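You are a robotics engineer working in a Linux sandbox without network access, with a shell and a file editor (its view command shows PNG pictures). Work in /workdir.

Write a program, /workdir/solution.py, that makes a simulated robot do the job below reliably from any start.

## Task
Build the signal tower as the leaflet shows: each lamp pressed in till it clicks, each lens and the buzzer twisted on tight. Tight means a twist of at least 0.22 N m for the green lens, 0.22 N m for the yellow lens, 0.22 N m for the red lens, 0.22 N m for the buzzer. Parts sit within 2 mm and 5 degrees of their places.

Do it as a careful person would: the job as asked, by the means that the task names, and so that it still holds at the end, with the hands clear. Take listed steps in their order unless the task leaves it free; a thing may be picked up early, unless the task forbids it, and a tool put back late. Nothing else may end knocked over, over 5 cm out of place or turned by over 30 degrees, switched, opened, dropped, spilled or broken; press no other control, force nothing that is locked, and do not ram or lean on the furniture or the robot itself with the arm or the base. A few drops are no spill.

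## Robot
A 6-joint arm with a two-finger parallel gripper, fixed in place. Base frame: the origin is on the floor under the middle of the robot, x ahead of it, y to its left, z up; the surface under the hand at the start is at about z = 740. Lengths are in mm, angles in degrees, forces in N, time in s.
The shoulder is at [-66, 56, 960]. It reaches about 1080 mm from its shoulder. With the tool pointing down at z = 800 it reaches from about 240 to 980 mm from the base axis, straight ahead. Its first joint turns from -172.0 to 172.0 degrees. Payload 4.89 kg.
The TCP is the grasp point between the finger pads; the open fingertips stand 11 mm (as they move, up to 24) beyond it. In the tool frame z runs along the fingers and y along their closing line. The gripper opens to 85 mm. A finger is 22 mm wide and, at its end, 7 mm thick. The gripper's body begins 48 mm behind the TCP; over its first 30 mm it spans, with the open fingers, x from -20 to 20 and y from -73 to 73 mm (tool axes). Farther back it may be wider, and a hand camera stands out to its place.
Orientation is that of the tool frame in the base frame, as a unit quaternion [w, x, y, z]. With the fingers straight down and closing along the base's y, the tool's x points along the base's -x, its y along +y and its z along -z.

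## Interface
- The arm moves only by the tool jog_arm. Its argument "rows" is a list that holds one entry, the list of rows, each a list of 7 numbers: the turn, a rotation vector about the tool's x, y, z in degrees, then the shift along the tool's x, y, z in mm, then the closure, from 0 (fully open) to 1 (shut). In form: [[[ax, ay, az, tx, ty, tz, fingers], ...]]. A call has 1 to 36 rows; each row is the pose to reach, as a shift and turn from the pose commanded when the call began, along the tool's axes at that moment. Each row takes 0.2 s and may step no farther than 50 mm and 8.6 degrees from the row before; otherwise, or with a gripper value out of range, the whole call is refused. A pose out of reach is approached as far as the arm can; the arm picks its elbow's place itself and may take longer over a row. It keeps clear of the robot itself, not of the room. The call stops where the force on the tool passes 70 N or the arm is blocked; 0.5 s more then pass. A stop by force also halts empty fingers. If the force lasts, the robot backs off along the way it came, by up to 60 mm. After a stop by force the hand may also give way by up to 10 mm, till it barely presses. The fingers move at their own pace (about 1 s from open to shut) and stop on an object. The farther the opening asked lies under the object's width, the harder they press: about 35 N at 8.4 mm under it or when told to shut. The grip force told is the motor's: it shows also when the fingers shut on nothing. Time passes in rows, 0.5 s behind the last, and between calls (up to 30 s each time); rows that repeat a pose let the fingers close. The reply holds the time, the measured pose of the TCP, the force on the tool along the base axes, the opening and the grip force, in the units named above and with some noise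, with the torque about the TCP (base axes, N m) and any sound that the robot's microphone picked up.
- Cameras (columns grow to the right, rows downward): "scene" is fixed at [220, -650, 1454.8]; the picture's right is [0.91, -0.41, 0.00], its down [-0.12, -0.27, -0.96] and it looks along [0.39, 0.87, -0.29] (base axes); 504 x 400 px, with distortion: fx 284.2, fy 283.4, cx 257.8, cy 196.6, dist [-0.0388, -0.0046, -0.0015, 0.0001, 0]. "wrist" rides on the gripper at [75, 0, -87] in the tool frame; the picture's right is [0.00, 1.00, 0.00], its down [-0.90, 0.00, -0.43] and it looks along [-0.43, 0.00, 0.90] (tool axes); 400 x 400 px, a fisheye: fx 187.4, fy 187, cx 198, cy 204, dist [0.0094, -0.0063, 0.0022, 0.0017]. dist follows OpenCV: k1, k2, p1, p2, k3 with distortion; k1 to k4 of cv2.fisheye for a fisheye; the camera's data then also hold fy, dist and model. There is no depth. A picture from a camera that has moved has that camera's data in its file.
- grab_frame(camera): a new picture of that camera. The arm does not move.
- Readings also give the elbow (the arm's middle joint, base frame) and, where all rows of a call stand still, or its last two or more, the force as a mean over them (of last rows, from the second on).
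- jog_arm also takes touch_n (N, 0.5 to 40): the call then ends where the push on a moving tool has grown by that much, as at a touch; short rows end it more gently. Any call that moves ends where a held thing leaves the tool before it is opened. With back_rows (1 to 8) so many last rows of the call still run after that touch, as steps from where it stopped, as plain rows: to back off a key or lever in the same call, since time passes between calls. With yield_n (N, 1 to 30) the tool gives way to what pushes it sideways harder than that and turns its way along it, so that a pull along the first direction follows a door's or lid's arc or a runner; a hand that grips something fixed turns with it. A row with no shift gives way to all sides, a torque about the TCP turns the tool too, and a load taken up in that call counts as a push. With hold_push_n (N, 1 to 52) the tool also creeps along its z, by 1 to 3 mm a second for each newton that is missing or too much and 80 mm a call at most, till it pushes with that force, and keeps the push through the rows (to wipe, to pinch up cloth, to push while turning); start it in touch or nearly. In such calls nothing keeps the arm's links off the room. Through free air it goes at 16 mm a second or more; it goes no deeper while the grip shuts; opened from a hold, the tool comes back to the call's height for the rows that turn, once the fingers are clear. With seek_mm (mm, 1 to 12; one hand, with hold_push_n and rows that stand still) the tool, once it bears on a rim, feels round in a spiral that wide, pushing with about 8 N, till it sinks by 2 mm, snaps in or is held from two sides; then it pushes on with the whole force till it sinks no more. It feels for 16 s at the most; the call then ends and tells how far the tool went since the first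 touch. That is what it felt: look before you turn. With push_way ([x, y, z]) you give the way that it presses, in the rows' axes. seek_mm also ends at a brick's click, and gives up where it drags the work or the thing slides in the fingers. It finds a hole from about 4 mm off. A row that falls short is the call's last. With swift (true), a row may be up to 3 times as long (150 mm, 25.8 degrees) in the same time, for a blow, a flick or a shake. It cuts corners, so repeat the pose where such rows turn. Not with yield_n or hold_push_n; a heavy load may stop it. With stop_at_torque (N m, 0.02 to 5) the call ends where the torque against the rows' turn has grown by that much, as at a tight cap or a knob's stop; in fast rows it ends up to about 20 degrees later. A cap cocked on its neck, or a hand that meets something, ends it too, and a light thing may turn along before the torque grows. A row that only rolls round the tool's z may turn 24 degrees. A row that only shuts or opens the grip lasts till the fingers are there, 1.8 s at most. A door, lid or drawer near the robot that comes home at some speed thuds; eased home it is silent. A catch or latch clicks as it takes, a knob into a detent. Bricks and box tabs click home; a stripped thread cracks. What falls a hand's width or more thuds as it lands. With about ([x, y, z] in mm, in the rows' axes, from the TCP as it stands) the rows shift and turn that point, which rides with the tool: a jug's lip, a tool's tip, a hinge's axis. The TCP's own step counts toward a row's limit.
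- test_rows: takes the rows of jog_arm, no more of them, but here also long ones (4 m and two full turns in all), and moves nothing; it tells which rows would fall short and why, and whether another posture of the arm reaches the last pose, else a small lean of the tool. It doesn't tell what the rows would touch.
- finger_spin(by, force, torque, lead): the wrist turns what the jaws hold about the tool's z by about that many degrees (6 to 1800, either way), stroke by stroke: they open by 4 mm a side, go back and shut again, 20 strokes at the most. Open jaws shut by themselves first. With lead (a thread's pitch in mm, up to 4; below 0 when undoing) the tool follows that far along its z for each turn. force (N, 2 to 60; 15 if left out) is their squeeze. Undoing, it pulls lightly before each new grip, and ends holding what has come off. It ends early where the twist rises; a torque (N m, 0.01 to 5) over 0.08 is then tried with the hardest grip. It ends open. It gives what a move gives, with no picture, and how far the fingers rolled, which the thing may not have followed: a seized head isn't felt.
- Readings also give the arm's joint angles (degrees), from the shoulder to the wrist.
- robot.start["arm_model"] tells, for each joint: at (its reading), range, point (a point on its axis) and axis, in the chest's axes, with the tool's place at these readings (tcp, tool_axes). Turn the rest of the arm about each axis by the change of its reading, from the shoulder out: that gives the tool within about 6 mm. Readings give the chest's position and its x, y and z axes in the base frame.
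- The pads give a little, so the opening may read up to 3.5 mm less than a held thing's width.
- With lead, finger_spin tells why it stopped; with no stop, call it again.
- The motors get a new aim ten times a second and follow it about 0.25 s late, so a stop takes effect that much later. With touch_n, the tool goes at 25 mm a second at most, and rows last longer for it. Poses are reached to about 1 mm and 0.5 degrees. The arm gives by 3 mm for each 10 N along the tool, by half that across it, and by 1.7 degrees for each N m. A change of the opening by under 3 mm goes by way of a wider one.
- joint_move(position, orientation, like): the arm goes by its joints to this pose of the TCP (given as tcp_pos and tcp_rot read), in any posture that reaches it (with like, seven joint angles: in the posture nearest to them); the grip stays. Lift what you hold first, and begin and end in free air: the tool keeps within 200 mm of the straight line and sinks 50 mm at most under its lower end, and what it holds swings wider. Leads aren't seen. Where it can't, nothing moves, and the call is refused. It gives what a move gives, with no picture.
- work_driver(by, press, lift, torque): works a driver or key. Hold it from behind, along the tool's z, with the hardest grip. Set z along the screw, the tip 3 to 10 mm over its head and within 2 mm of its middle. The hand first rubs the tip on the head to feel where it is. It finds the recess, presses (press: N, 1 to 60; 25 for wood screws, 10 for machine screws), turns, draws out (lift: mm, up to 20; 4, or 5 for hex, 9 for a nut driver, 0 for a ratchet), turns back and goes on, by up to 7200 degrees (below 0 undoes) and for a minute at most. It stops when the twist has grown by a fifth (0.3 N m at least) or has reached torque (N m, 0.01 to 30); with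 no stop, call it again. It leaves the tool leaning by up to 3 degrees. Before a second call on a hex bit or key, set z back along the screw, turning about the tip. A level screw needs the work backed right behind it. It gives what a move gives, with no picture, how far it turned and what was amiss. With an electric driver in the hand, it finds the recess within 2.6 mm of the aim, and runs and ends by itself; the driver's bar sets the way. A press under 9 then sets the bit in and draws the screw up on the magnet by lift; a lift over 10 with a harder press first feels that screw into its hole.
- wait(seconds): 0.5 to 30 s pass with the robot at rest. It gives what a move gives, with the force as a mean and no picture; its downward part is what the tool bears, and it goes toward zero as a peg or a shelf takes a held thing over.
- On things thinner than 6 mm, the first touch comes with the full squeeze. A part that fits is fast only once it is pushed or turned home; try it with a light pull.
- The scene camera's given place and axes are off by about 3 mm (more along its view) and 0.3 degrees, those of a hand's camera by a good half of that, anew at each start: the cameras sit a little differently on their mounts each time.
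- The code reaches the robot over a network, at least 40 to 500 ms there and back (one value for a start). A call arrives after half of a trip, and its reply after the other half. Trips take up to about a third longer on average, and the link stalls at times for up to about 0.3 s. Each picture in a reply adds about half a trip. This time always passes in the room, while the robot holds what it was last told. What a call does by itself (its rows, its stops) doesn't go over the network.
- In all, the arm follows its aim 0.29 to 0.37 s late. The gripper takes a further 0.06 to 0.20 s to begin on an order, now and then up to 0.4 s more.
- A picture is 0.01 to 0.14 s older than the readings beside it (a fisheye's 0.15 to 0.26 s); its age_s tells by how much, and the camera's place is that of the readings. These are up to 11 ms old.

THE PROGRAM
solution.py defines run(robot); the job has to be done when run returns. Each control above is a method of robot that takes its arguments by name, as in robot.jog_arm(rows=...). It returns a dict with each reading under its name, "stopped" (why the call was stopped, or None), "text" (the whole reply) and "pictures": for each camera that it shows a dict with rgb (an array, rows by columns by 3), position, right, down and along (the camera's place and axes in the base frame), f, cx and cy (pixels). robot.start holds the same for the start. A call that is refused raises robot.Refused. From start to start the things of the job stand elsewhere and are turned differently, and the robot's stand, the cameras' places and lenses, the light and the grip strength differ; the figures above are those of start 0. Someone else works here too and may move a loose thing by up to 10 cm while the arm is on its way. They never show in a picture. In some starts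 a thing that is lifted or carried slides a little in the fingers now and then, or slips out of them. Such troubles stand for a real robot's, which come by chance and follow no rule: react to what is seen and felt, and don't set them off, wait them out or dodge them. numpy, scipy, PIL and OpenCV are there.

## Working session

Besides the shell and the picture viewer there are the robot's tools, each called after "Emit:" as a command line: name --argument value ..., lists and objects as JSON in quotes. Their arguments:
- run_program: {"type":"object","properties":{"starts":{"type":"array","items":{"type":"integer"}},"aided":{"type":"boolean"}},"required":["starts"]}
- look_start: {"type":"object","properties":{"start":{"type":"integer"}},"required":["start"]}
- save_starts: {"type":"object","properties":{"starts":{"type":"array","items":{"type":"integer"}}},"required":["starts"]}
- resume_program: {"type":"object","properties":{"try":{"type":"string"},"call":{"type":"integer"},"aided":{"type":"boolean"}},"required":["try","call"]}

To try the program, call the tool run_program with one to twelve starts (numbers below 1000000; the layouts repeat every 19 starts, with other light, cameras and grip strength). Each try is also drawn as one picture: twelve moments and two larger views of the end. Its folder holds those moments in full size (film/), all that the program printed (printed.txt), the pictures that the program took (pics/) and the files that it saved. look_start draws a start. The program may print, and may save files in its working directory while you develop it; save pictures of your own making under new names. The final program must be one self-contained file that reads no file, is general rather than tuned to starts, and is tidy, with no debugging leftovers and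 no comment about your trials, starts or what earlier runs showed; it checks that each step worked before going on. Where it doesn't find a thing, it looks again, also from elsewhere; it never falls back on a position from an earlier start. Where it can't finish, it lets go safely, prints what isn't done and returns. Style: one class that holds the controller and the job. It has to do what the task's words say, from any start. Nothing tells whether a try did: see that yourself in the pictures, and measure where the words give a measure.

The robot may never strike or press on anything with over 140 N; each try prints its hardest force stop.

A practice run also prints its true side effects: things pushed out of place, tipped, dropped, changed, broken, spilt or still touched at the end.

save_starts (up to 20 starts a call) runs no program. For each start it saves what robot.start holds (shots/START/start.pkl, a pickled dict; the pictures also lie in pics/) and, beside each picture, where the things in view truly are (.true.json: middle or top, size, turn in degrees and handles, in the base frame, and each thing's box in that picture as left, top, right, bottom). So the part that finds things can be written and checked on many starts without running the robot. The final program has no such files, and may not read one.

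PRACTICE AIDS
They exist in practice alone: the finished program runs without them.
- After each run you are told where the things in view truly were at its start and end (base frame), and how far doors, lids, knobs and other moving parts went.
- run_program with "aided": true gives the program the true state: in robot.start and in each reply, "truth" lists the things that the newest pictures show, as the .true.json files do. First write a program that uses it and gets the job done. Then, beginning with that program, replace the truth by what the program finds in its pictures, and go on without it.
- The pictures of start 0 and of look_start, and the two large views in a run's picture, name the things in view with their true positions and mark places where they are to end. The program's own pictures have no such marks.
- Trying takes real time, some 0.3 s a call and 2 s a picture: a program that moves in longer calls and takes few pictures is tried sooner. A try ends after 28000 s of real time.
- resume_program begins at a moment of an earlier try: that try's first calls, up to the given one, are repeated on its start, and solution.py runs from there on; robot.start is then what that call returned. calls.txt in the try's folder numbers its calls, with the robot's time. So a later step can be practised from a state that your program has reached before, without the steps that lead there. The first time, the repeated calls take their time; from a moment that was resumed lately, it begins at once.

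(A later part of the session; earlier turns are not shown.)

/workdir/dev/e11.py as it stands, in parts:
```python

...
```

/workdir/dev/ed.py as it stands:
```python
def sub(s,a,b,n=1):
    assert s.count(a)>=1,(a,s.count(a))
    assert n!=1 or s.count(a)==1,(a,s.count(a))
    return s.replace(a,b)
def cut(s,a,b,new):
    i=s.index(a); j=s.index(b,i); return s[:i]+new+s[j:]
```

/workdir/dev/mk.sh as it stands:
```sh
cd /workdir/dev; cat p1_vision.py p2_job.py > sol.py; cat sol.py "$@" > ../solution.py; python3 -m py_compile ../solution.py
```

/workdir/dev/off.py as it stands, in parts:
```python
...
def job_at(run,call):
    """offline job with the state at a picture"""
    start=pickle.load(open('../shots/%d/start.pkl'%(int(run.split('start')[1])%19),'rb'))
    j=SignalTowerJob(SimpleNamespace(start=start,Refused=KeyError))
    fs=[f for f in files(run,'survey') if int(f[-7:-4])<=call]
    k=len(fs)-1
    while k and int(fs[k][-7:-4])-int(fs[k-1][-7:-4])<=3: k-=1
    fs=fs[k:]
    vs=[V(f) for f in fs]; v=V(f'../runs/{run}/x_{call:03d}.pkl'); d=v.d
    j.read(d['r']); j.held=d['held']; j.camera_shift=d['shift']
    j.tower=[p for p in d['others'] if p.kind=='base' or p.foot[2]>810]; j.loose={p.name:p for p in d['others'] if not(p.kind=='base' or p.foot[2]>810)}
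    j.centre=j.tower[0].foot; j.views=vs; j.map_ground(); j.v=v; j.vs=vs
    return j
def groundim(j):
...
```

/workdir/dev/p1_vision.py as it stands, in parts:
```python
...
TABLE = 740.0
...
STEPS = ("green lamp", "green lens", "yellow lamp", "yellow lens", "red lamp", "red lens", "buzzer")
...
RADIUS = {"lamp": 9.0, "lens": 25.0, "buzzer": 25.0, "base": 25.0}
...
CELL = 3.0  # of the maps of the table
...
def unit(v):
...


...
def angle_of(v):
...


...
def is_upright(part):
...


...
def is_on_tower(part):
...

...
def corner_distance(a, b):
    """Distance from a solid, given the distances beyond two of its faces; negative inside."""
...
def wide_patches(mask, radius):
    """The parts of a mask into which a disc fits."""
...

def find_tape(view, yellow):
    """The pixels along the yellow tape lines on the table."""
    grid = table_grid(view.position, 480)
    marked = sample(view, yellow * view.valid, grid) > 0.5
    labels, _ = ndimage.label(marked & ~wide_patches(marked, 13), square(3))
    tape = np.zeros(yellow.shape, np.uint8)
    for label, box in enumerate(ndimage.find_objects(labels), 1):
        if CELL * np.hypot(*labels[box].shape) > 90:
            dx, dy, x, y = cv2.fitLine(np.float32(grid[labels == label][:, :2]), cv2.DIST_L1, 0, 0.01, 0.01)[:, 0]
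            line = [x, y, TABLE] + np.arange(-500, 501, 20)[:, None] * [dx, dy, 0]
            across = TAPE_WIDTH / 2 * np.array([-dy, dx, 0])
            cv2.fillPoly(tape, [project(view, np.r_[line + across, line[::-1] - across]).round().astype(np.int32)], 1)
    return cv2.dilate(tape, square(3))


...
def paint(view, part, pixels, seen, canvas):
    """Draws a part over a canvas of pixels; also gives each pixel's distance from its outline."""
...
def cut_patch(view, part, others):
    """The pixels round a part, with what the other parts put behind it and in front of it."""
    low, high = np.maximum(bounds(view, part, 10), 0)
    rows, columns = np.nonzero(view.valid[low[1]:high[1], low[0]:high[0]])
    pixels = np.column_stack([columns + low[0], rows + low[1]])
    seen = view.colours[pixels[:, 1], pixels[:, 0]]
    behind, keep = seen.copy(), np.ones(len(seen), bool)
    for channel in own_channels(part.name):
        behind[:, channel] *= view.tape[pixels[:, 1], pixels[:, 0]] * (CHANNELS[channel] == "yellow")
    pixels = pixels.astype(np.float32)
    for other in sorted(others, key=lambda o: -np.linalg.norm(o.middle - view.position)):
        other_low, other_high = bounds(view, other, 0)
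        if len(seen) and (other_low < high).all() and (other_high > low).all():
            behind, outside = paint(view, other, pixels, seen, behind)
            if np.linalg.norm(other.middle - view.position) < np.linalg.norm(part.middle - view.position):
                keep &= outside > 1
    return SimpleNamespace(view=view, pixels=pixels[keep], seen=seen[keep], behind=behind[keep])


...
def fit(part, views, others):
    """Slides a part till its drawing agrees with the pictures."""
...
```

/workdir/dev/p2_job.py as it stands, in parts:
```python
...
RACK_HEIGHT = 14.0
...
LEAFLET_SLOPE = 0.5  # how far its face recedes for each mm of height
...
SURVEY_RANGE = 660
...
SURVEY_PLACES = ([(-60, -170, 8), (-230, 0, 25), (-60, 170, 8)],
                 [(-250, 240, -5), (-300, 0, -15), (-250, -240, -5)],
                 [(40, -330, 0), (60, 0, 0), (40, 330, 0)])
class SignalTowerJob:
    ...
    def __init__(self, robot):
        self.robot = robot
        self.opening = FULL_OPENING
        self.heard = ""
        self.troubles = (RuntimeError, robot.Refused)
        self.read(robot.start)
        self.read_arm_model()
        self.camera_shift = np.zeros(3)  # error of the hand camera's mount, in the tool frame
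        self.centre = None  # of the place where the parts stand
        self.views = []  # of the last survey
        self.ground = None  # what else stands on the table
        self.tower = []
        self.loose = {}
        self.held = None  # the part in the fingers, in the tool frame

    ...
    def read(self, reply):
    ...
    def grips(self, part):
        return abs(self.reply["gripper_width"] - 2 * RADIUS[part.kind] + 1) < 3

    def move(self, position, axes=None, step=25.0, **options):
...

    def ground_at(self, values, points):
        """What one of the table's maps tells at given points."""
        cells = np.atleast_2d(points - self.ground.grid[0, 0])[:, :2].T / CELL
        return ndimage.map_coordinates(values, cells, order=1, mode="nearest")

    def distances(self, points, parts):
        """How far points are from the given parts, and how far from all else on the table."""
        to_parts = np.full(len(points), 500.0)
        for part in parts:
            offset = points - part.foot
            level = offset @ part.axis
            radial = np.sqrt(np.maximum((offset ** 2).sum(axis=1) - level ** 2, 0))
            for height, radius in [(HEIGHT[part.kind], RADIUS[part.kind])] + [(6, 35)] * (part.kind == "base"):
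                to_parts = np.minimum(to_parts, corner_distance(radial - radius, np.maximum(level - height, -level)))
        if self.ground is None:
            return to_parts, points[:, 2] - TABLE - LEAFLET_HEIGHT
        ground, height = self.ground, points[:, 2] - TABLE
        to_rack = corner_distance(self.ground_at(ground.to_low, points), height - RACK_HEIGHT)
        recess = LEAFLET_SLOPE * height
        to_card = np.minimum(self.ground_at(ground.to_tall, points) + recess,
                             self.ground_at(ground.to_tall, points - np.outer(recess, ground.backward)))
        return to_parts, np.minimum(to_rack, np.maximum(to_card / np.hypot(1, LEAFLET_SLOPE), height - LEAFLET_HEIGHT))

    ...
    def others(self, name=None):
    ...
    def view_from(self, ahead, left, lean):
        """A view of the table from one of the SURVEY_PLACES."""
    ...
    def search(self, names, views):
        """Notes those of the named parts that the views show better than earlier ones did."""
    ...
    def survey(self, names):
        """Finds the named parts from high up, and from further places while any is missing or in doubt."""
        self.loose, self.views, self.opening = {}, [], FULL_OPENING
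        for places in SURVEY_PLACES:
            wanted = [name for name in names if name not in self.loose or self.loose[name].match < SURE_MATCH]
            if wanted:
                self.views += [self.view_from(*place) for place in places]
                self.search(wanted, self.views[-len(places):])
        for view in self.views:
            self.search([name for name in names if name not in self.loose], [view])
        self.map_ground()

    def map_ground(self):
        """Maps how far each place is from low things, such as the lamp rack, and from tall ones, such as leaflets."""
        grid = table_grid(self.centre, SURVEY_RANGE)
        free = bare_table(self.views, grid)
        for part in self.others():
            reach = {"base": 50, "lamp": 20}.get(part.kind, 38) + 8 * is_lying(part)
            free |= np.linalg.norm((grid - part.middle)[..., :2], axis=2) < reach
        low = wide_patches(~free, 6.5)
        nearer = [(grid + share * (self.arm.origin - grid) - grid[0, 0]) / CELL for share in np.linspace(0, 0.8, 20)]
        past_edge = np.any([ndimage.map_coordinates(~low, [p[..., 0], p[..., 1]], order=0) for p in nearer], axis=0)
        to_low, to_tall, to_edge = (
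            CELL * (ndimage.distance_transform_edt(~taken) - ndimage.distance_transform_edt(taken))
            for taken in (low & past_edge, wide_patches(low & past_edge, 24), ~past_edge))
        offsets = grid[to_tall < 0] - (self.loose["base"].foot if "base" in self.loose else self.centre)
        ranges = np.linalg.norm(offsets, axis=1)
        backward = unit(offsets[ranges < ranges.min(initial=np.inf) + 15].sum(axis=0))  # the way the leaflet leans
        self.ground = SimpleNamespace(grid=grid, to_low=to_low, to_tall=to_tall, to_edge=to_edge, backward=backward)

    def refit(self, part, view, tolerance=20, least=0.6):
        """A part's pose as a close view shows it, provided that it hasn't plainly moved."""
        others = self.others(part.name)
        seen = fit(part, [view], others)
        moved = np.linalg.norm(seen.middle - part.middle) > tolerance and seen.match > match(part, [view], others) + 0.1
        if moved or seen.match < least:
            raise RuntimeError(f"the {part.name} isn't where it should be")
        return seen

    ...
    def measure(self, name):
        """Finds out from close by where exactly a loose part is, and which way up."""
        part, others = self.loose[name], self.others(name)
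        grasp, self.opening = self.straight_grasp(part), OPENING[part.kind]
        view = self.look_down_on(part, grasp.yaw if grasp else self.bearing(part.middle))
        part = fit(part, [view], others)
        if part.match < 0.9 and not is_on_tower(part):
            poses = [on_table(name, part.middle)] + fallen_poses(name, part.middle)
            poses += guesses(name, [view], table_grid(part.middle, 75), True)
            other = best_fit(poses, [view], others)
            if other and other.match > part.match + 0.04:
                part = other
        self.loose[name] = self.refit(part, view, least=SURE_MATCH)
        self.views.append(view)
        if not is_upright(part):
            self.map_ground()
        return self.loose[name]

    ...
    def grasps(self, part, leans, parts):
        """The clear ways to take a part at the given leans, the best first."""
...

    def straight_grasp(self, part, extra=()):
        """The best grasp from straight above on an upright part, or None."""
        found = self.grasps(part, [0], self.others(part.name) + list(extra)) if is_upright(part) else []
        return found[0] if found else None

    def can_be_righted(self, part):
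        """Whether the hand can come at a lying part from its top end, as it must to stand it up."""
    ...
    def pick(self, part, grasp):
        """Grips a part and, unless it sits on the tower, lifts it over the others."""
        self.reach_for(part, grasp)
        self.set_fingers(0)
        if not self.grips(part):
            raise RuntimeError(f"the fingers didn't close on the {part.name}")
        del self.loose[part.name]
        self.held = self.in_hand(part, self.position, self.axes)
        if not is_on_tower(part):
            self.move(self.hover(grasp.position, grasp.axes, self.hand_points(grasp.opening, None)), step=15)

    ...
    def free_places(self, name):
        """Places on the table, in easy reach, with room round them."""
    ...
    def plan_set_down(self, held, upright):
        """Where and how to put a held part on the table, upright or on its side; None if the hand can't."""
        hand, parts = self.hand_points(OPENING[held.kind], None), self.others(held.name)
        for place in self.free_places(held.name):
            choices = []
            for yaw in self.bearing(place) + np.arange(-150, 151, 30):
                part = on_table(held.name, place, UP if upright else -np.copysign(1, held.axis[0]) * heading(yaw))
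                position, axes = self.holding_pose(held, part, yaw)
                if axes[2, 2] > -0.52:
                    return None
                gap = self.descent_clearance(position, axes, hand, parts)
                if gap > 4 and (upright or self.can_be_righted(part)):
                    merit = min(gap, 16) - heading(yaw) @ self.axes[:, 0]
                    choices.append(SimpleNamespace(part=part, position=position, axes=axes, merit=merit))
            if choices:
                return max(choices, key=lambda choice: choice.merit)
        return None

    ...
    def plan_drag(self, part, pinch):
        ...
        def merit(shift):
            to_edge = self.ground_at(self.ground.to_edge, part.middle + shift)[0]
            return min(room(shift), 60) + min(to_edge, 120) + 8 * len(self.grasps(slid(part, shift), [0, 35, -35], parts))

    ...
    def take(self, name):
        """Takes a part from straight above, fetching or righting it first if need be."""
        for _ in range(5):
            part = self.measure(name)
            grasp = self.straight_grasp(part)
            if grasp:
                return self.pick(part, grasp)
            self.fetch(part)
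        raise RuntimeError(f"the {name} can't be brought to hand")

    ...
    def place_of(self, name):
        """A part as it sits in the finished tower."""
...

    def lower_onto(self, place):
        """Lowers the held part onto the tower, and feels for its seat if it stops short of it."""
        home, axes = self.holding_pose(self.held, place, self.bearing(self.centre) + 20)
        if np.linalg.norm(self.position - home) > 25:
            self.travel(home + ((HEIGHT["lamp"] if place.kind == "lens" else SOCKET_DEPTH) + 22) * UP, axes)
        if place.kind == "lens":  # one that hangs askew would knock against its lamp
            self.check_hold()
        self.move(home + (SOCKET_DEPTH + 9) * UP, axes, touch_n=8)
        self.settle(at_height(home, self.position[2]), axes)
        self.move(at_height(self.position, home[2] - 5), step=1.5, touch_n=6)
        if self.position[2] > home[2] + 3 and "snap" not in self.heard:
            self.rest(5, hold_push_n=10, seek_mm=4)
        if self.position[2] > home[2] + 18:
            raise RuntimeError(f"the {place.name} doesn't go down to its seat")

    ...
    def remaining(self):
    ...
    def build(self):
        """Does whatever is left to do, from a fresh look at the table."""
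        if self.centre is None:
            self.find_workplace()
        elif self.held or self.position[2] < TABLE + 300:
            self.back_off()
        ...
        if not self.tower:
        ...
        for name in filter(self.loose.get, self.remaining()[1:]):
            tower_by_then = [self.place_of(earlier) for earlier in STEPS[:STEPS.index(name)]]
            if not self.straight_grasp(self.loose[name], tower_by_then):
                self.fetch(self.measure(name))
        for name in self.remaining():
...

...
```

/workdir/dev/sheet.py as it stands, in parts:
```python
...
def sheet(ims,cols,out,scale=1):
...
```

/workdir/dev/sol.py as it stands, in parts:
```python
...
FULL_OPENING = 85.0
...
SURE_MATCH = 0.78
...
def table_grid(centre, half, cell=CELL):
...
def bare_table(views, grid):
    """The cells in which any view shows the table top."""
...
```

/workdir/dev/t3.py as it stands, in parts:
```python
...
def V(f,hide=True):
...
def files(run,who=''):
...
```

```bash
cd /workdir/dev && python3 - <<'E'
from ed import *
s=open('p1_vision.py').read()
s=sub(s,'''    pixels = pixels.astype(np.float32)
''','''    pixels, left_open = pixels.astype(np.float32), behind if part.kind == "lamp" else seen
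''')
s=sub(s,"paint(view, other, pixels, seen, behind)","paint(view, other, pixels, left_open, behind)")
s=sub(s,'''def find_tape(''','''def signed_distance(mask):
    return CELL * (ndimage.distance_transform_edt(~mask) - ndimage.distance_transform_edt(mask))


def on_grid(grid, values, points):
    """What a map of the table tells at given points."""
    cells = np.moveaxis(np.atleast_2d(points - grid[0, 0])[..., :2], -1, 0) / CELL
    return ndimage.map_coordinates(values, cells, order=1, mode="nearest")


def find_tape(''')
open('p1_vision.py','w').write(s)
s=open('p2_job.py').read()
s=cut(s,'    def ground_at(','    def distances(','')
s=cut(s,'        ground, height = self.ground','        return to_parts, np.minimum(to_rack','''        ground, height = self.ground, points[:, 2] - TABLE
        to_rack = corner_distance(on_grid(ground.grid, ground.to_low, points), height - RACK_HEIGHT)
        recess = LEAFLET_SLOPE * height
        to_card = np.minimum(on_grid(ground.grid, ground.to_tall, points) + recess,
                             on_grid(ground.grid, ground.to_tall, points - np.outer(recess, ground.backward)))
''')
s=sub(s,"self.ground_at(self.ground.to_edge, part.middle + shift)","on_grid(self.ground.grid, self.ground.to_edge, part.middle + shift)")
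s=cut(s,'        low = wide_patches(~free, 6.5)','    def refit(','''        taken = wide_patches(~free, 6.5)

        def has_table_toward(shift):
            return np.any([on_grid(grid, 1.0 * taken, grid + share * shift) < 0.5 for share in np.linspace(0, 1, 20)], axis=0)

        # What has no table between it and the robot, or none in front of it, is the floor.
        inside = has_table_toward(0.8 * (self.arm.origin - grid))
        offsets = grid[wide_patches(taken & inside, 24)] - (self.loose["base"].foot if "base" in self.loose else self.centre)
        ranges = np.linalg.norm(offsets, axis=1)
        backward = unit(offsets[ranges < ranges.min(initial=np.inf) + 15].sum(axis=0))  # from the base to the leaflet
        inside &= has_table_toward(-SURVEY_RANGE * backward)
        self.ground = SimpleNamespace(
            grid=grid, backward=backward, to_edge=signed_distance(~inside), to_low=signed_distance(taken & inside),
            to_tall=signed_distance(wide_patches(taken & inside, 24)))

''')
s=sub(s,'''        return abs(self.reply["gripper_width"] - 2 * RADIUS[part.kind] + 1) < 3''','''        return abs(self.reply["gripper_width"] - 2 * RADIUS[part.kind] - 0.5) < 4.5''')
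s=sub(s,"if gap > 4 and (upright or self.can_be_righted(part)):","if gap > 4 and (upright or self.can_be_righted(part)):")
s=sub(s,'''            if choices:
                return max(choices''','''            if choices and (not upright or self.straight_grasp(choices[0].part)):
                return max(choices''')
s=sub(s,'''    def straight_grasp(self, part, extra=()):
        """The best grasp from straight above on an upright part, or None."""
        found = self.grasps(part, [0], self.others(part.name) + list(extra)) if is_upright(part) else []
''','''    def straight_grasp(self, part):
        """The best grasp from straight above on an upright part, with the tower as high as it will be then, or None."""
        to_come = [self.place_of(name) for name in takewhile(lambda name: name != part.name, self.remaining())]
        found = self.grasps(part, [0], self.others(part.name) + to_come) if is_upright(part) else []
''')
s=sub(s,'''            tower_by_then = [self.place_of(earlier) for earlier in STEPS[:STEPS.index(name)]]
            if not self.straight_grasp(self.loose[name], tower_by_then):
''','''            if not self.straight_grasp(self.loose[name]):
''')
s=sub(s,'''unless it sits on the tower, lifts it over the others."""''','''unless it sits in its place already, lifts it."""''')
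s=sub(s,"        if not is_on_tower(part):\n            self.move(self.hover","        if not self.sits_in_place(part):\n            self.move(self.hover")
s=sub(s,'''            if grasp:
                return self.pick(part, grasp)
''','''            if grasp and (self.sits_in_place(part) or not is_on_tower(part)):
                return self.pick(part, grasp)
''')
s=sub(s,'''    def lower_onto(''','''    def sits_in_place(self, part):
        return np.linalg.norm(part.middle - self.place_of(part.name).middle) < 6

    def lower_onto(''')
open('p2_job.py','w').write(s)
E
sh mk.sh p3_dev.py e11.py
cat > /tmp/a.py <<'E'
import sys; sys.path.insert(0,'/workdir/dev')
from off import *
v=V('../runs/023_start17/x_273.pkl'); O=v.d['others']; p=[o for o in O if o.name=='red lamp'][0]; O=[o for o in O if o is not p]
print(fit(p,[v],O).match)
ims=[]
for d in sorted(glob.glob('../runs/020*')+glob.glob('../runs/019*'))+['../runs/021_start4']:
    run=os.path.basename(d); f=files(run,'look_down')[-1]; t=time.time(); j=job_at(run,int(f[-7:-4]))
    print(run[4:],round(angle_of(j.ground.backward)),len(j.free_places('buzzer')),end=' | '); ims.append(cv2.resize(groundim(j),(280,280),interpolation=cv2.INTER_AREA))
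sheet(ims,4,'../view/a.png')
E
python3 /tmp/a.py
```

```text
0.9576239
start3 123 15 | start7 -126 10 | start9 47 10 | start10 0 12 | start11 71 8 | start12 -151 3 | start13 171 5 | start14 -9 14 | start16 5 12 | start17 -27 21 | start18 71 15 | start4 2 10 | 
```

```bash
cd /workdir/dev && sed -i 's/offsets = grid\[wide_patches(taken & inside, 24)\]/offsets = grid[wide_patches(taken \& inside, 65)]/' p2_job.py && sh mk.sh p3_dev.py e11.py && python3 /tmp/a.py
```

```text
0.9576239
start3 88 15 | start7 2 12 | start9 0 10 | start10 0 12 | start11 -1 8 | start12 134 3 | start13 2 6 | start14 -48 14 | start16 5 12 | start17 0 21 | start18 2 16 | start4 2 10 | 
```

View /workdir/view/a.png

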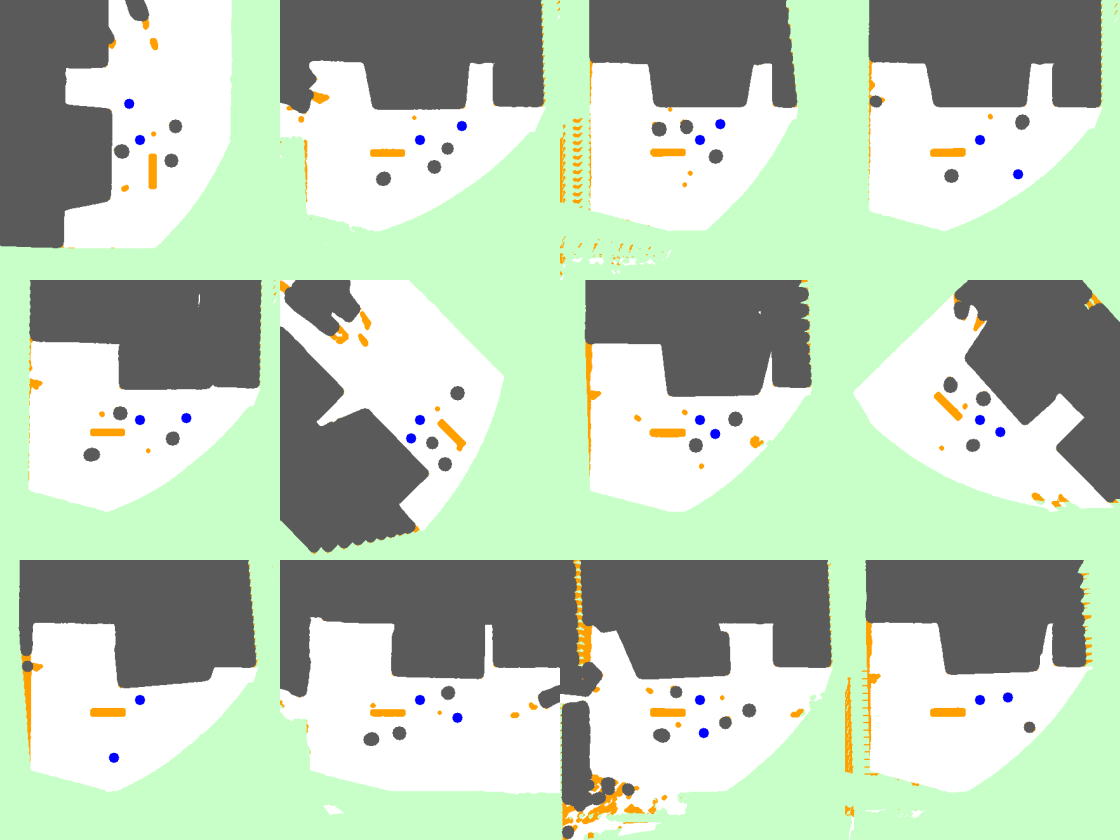

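```bash
cd /workdir/dev && python3 - <<'E'
from ed import *
s=open('p2_job.py').read()
s=sub(s,"        self.views = []  # of the last survey\n","")
s=cut(s,"        self.loose, self.views, self.opening = {}, [], FULL_OPENING","        for part in self.others():\n            reach",'''        self.loose, self.opening, views = {}, FULL_OPENING, []
        for places in SURVEY_PLACES:
            wanted = [name for name in names if name not in self.loose or self.loose[name].match < SURE_MATCH]
            if wanted:
                views += [self.view_from(*place) for place in places]
                self.search(wanted, views[-len(places):])
        for view in views:
            self.search([name for name in names if name not in self.loose], [view])
        self.map_ground(views)

    def map_ground(self, views, known_free=False):
        """Maps how far each place is from low things, such as the lamp rack, and from tall ones, such as leaflets."""
        grid = table_grid(self.centre, SURVEY_RANGE) if known_free is False else self.ground.grid
        free = bare_table(views, grid) | known_free
''')
s=sub(s,'''    def map_ground(self, views, known_free=False):
        """Maps how far each place is from low things, such as the lamp rack, and from tall ones, such as leaflets."""
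        grid = table_grid(self.centre, SURVEY_RANGE) if known_free is False else self.ground.grid
        free = bare_table(views, grid) | known_free
''','''    def map_ground(self, grid, free):
        """Maps how far each place is from low things, such as the lamp rack, and from tall ones, such as leaflets."""
''')
s=sub(s,"        self.map_ground(views)\n","        grid = table_grid(self.centre, SURVEY_RANGE)\n        self.map_ground(grid, bare_table(views, grid))\n")
s=sub(s,'''        self.views.append(view)
        if not is_upright(part):
            self.map_ground()
''','''        if not is_upright(part):
            self.map_ground(self.ground.grid, self.ground.free | bare_table([view], self.ground.grid))
''')
s=sub(s,'''            grid=grid, backward=backward, to_edge=signed_distance(~inside), to_low=signed_distance(taken & inside),
            to_tall=''','''            grid=grid, free=free, backward=backward, to_edge=signed_distance(~inside),
            to_low=signed_distance(taken & inside), to_tall=''')
open('p2_job.py','w').write(s)
s=open('off.py').read()
s=sub(s,"j.views=vs; j.map_ground();","g=table_grid(j.centre,660); j.map_ground(g,bare_table(vs,g));")
open('off.py','w').write(s)
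E
grep -n "self.views" p2_job.py; sh mk.sh p3_dev.py e11.py
```

```text
(no output)
```

Emit:
run_program --starts '[17,11,12]' --aided true

```text
start 17: the program ran to its end; ended at 322 s after 131 calls; force stops 0; side effects: none; picture: runs/024_start17/film.png
truly, at the start (base frame, mm): green lamp middle [631.0, -319.0, 758.0], turned 148.0 degrees; green lens middle [663.0, -246.0, 769.0], turned -171.0 degrees; yellow lamp middle [569.0, -206.0, 758.0], turned -139.0 degrees; yellow lens middle [474.0, -17.0, 769.0], turned -37.0 degrees; red lamp middle [602.0, 100.0, 758.0], turned 49.0 degrees; red lens middle [445.0, 111.0, 769.0], turned -33.0 degrees; buzzer middle [548.0, -291.0, 754.0], turned 177.0 degrees; signal tower leaflet middle [838.0, -199.0, 873.0], turned -91.0 degrees
truly, at the end (base frame, mm): green lamp middle [481.0, -161.0, 749.0], turned -21.0 degrees; green lens middle [663.0, -246.0, 769.0], turned -171.0 degrees; yellow lamp middle [569.0, -206.0, 758.0], turned -139.0 degrees; yellow lens middle [474.0, -17.0, 769.0], turned -37.0 degrees; red lamp middle [602.0, 100.0, 758.0], turned 49.0 degrees; red lens middle [445.0, 111.0, 769.0], turned -33.0 degrees; buzzer middle [548.0, -291.0, 754.0], turned 177.0 degrees; signal tower leaflet middle [838.0, -199.0, 873.0], turned -91.0 degrees; dirty element middle [558.0, -555.0, 754.0], turned 90.0 degrees
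drop green lamp 37 dist 17 h 147
Setback: .
  @ 37
   green lamp lying
Setback: the green lamp doesn't come to rest on the table.
  @ 91
Setback: the green lamp doesn't come to rest on the table.
  @ 98
Setback: the green lamp doesn't come to rest on the table.
  @ 104
Setback: the green lamp doesn't come to rest on the table.
  @ 111
Setback: the green lamp doesn't come to rest on the table.
  @ 117
Setback: the green lamp doesn't come to rest on the table.
  @ 123
Setback: the hand fell short of its goal.
Not done: green lamp, green lens, yellow lamp, yellow lens, red lamp, red lens, buzzer
cpu 25

start 11: the program ran to its end; ended at 752 s after 305 calls; force stops 0; side effects: wj lamp yellow on the floor; picture: runs/024_start11/film.png
truly, at the start (base frame, mm): green lamp middle [712.0, 313.0, 758.0], turned 179.0 degrees; green lens middle [524.0, 564.0, 769.0], turned 80.0 degrees; yellow lamp middle [702.0, 609.0, 758.0], turned -82.0 degrees; yellow lens middle [709.0, 530.0, 769.0], turned 106.0 degrees; red lamp middle [534.0, 395.0, 758.0], turned -105.0 degrees; red lens middle [590.0, 280.0, 769.0], turned 94.0 degrees; buzzer middle [598.0, 430.0, 754.0], turned -4.0 degrees
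truly, at the end (base frame, mm): green lens middle [678.0, 435.0, 844.0], turned 68.0 degrees; yellow lens middle [709.0, 530.0, 769.0], turned 106.0 degrees; red lamp middle [534.0, 395.0, 758.0], turned -105.0 degrees; red lens middle [590.0, 280.0, 769.0], turned 94.0 degrees; buzzer middle [460.0, 460.0, 754.0], turned 7.0 degrees; signal tower leaflet middle [925.0, 320.0, 873.0], turned -89.0 degrees; dirty element middle [608.0, -5.0, 754.0], turned 90.0 degrees; filter bowl middle [668.0, -125.0, 826.0], turned -90.0 degrees; air filter leaflet middle [937.0, -125.0, 873.0], turned -90.0 degrees; bowl guard middle [668.0, -125.0, 814.0], turned -90.0 degrees
drop green lamp 42 dist 1 h 148
Setback: .
  @ 42
   green lamp lying
drop green lens 92 dist 90 h 160
Setback: .
  @ 92
   green lens head
drop yellow lamp 166 dist 0 h 197
Setback: .
  @ 166
Setback: the yellow lamp isn't where it should be.
  @ 188
missing ['yellow lamp']
Setback: the yellow lamp is nowhere to be seen.
  @ 208
missing ['yellow lamp']
Setback: the yellow lamp is nowhere to be seen.
  @ 226
missing ['yellow lamp']
Setback: the yellow lamp is nowhere to be seen.
  @ 244
Setback: the yellow lamp isn't where it should be.
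  @ 264
missing ['yellow lamp']
Setback: the yellow lamp is nowhere to be seen.
  @ 284
   yellow lamp head
Setback: the yellow lamp isn't where it should be.
Not done: yellow lamp, yellow lens, red lamp, red lens, buzzer
cpu 95

start 12: the program ran to its end; ended at 1304 s after 596 calls; force stops 0; side effects: none; picture: runs/024_start12/film.png
truly, at the start (base frame, mm): green lamp middle [437.0, 560.0, 758.0], turned 89.0 degrees; green lens middle [574.0, 687.0, 769.0], turned 34.0 degrees; yellow lamp middle [281.0, 553.0, 758.0], turned 144.0 degrees; yellow lens middle [207.0, 620.0, 769.0], turned 95.0 degrees; red lamp middle [465.0, 656.0, 758.0], turned -151.0 degrees; red lens middle [520.0, 860.0, 769.0], turned 75.0 degrees; buzzer middle [329.0, 782.0, 754.0], turned 87.0 degrees
truly, at the end (base frame, mm): green lens middle [415.0, 738.0, 844.0], turned 77.0 degrees; yellow lens middle [415.0, 738.0, 892.0], turned 36.0 degrees; red lens middle [415.0, 738.0, 941.0], turned 70.0 degrees; buzzer middle [415.0, 738.0, 974.0], turned 128.0 degrees; signal tower leaflet middle [246.0, 913.0, 873.0], turned 44.0 degrees
drop green lamp 48 dist 91 h 134
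Setback: .
  @ 48
   green lamp lying
drop green lens 123 dist 1 h 178
Setback: .
  @ 123
   green lens tower
Setback: the green lens left the fingers.
  @ 146
   green lens tower
drop yellow lamp 220 dist 2 h 198
Setback: .
  @ 220
   yellow lamp lying
Setback: the yellow lens left the fingers.
  @ 274
   yellow lens lying
Setback: the yellow lens left the fingers.
  @ 291
   yellow lens head
drop red lamp 387 dist 1 h 246
Setback: .
  @ 387
   red lamp lying
drop red lens 458 dist 216 h 191
Setback: .
  @ 458
drop buzzer 508 dist 73 h 267
Setback: .
  @ 508
   buzzer head
Setback: the buzzer left the fingers.
  @ 556
The signal tower is built.
cpu 80
```

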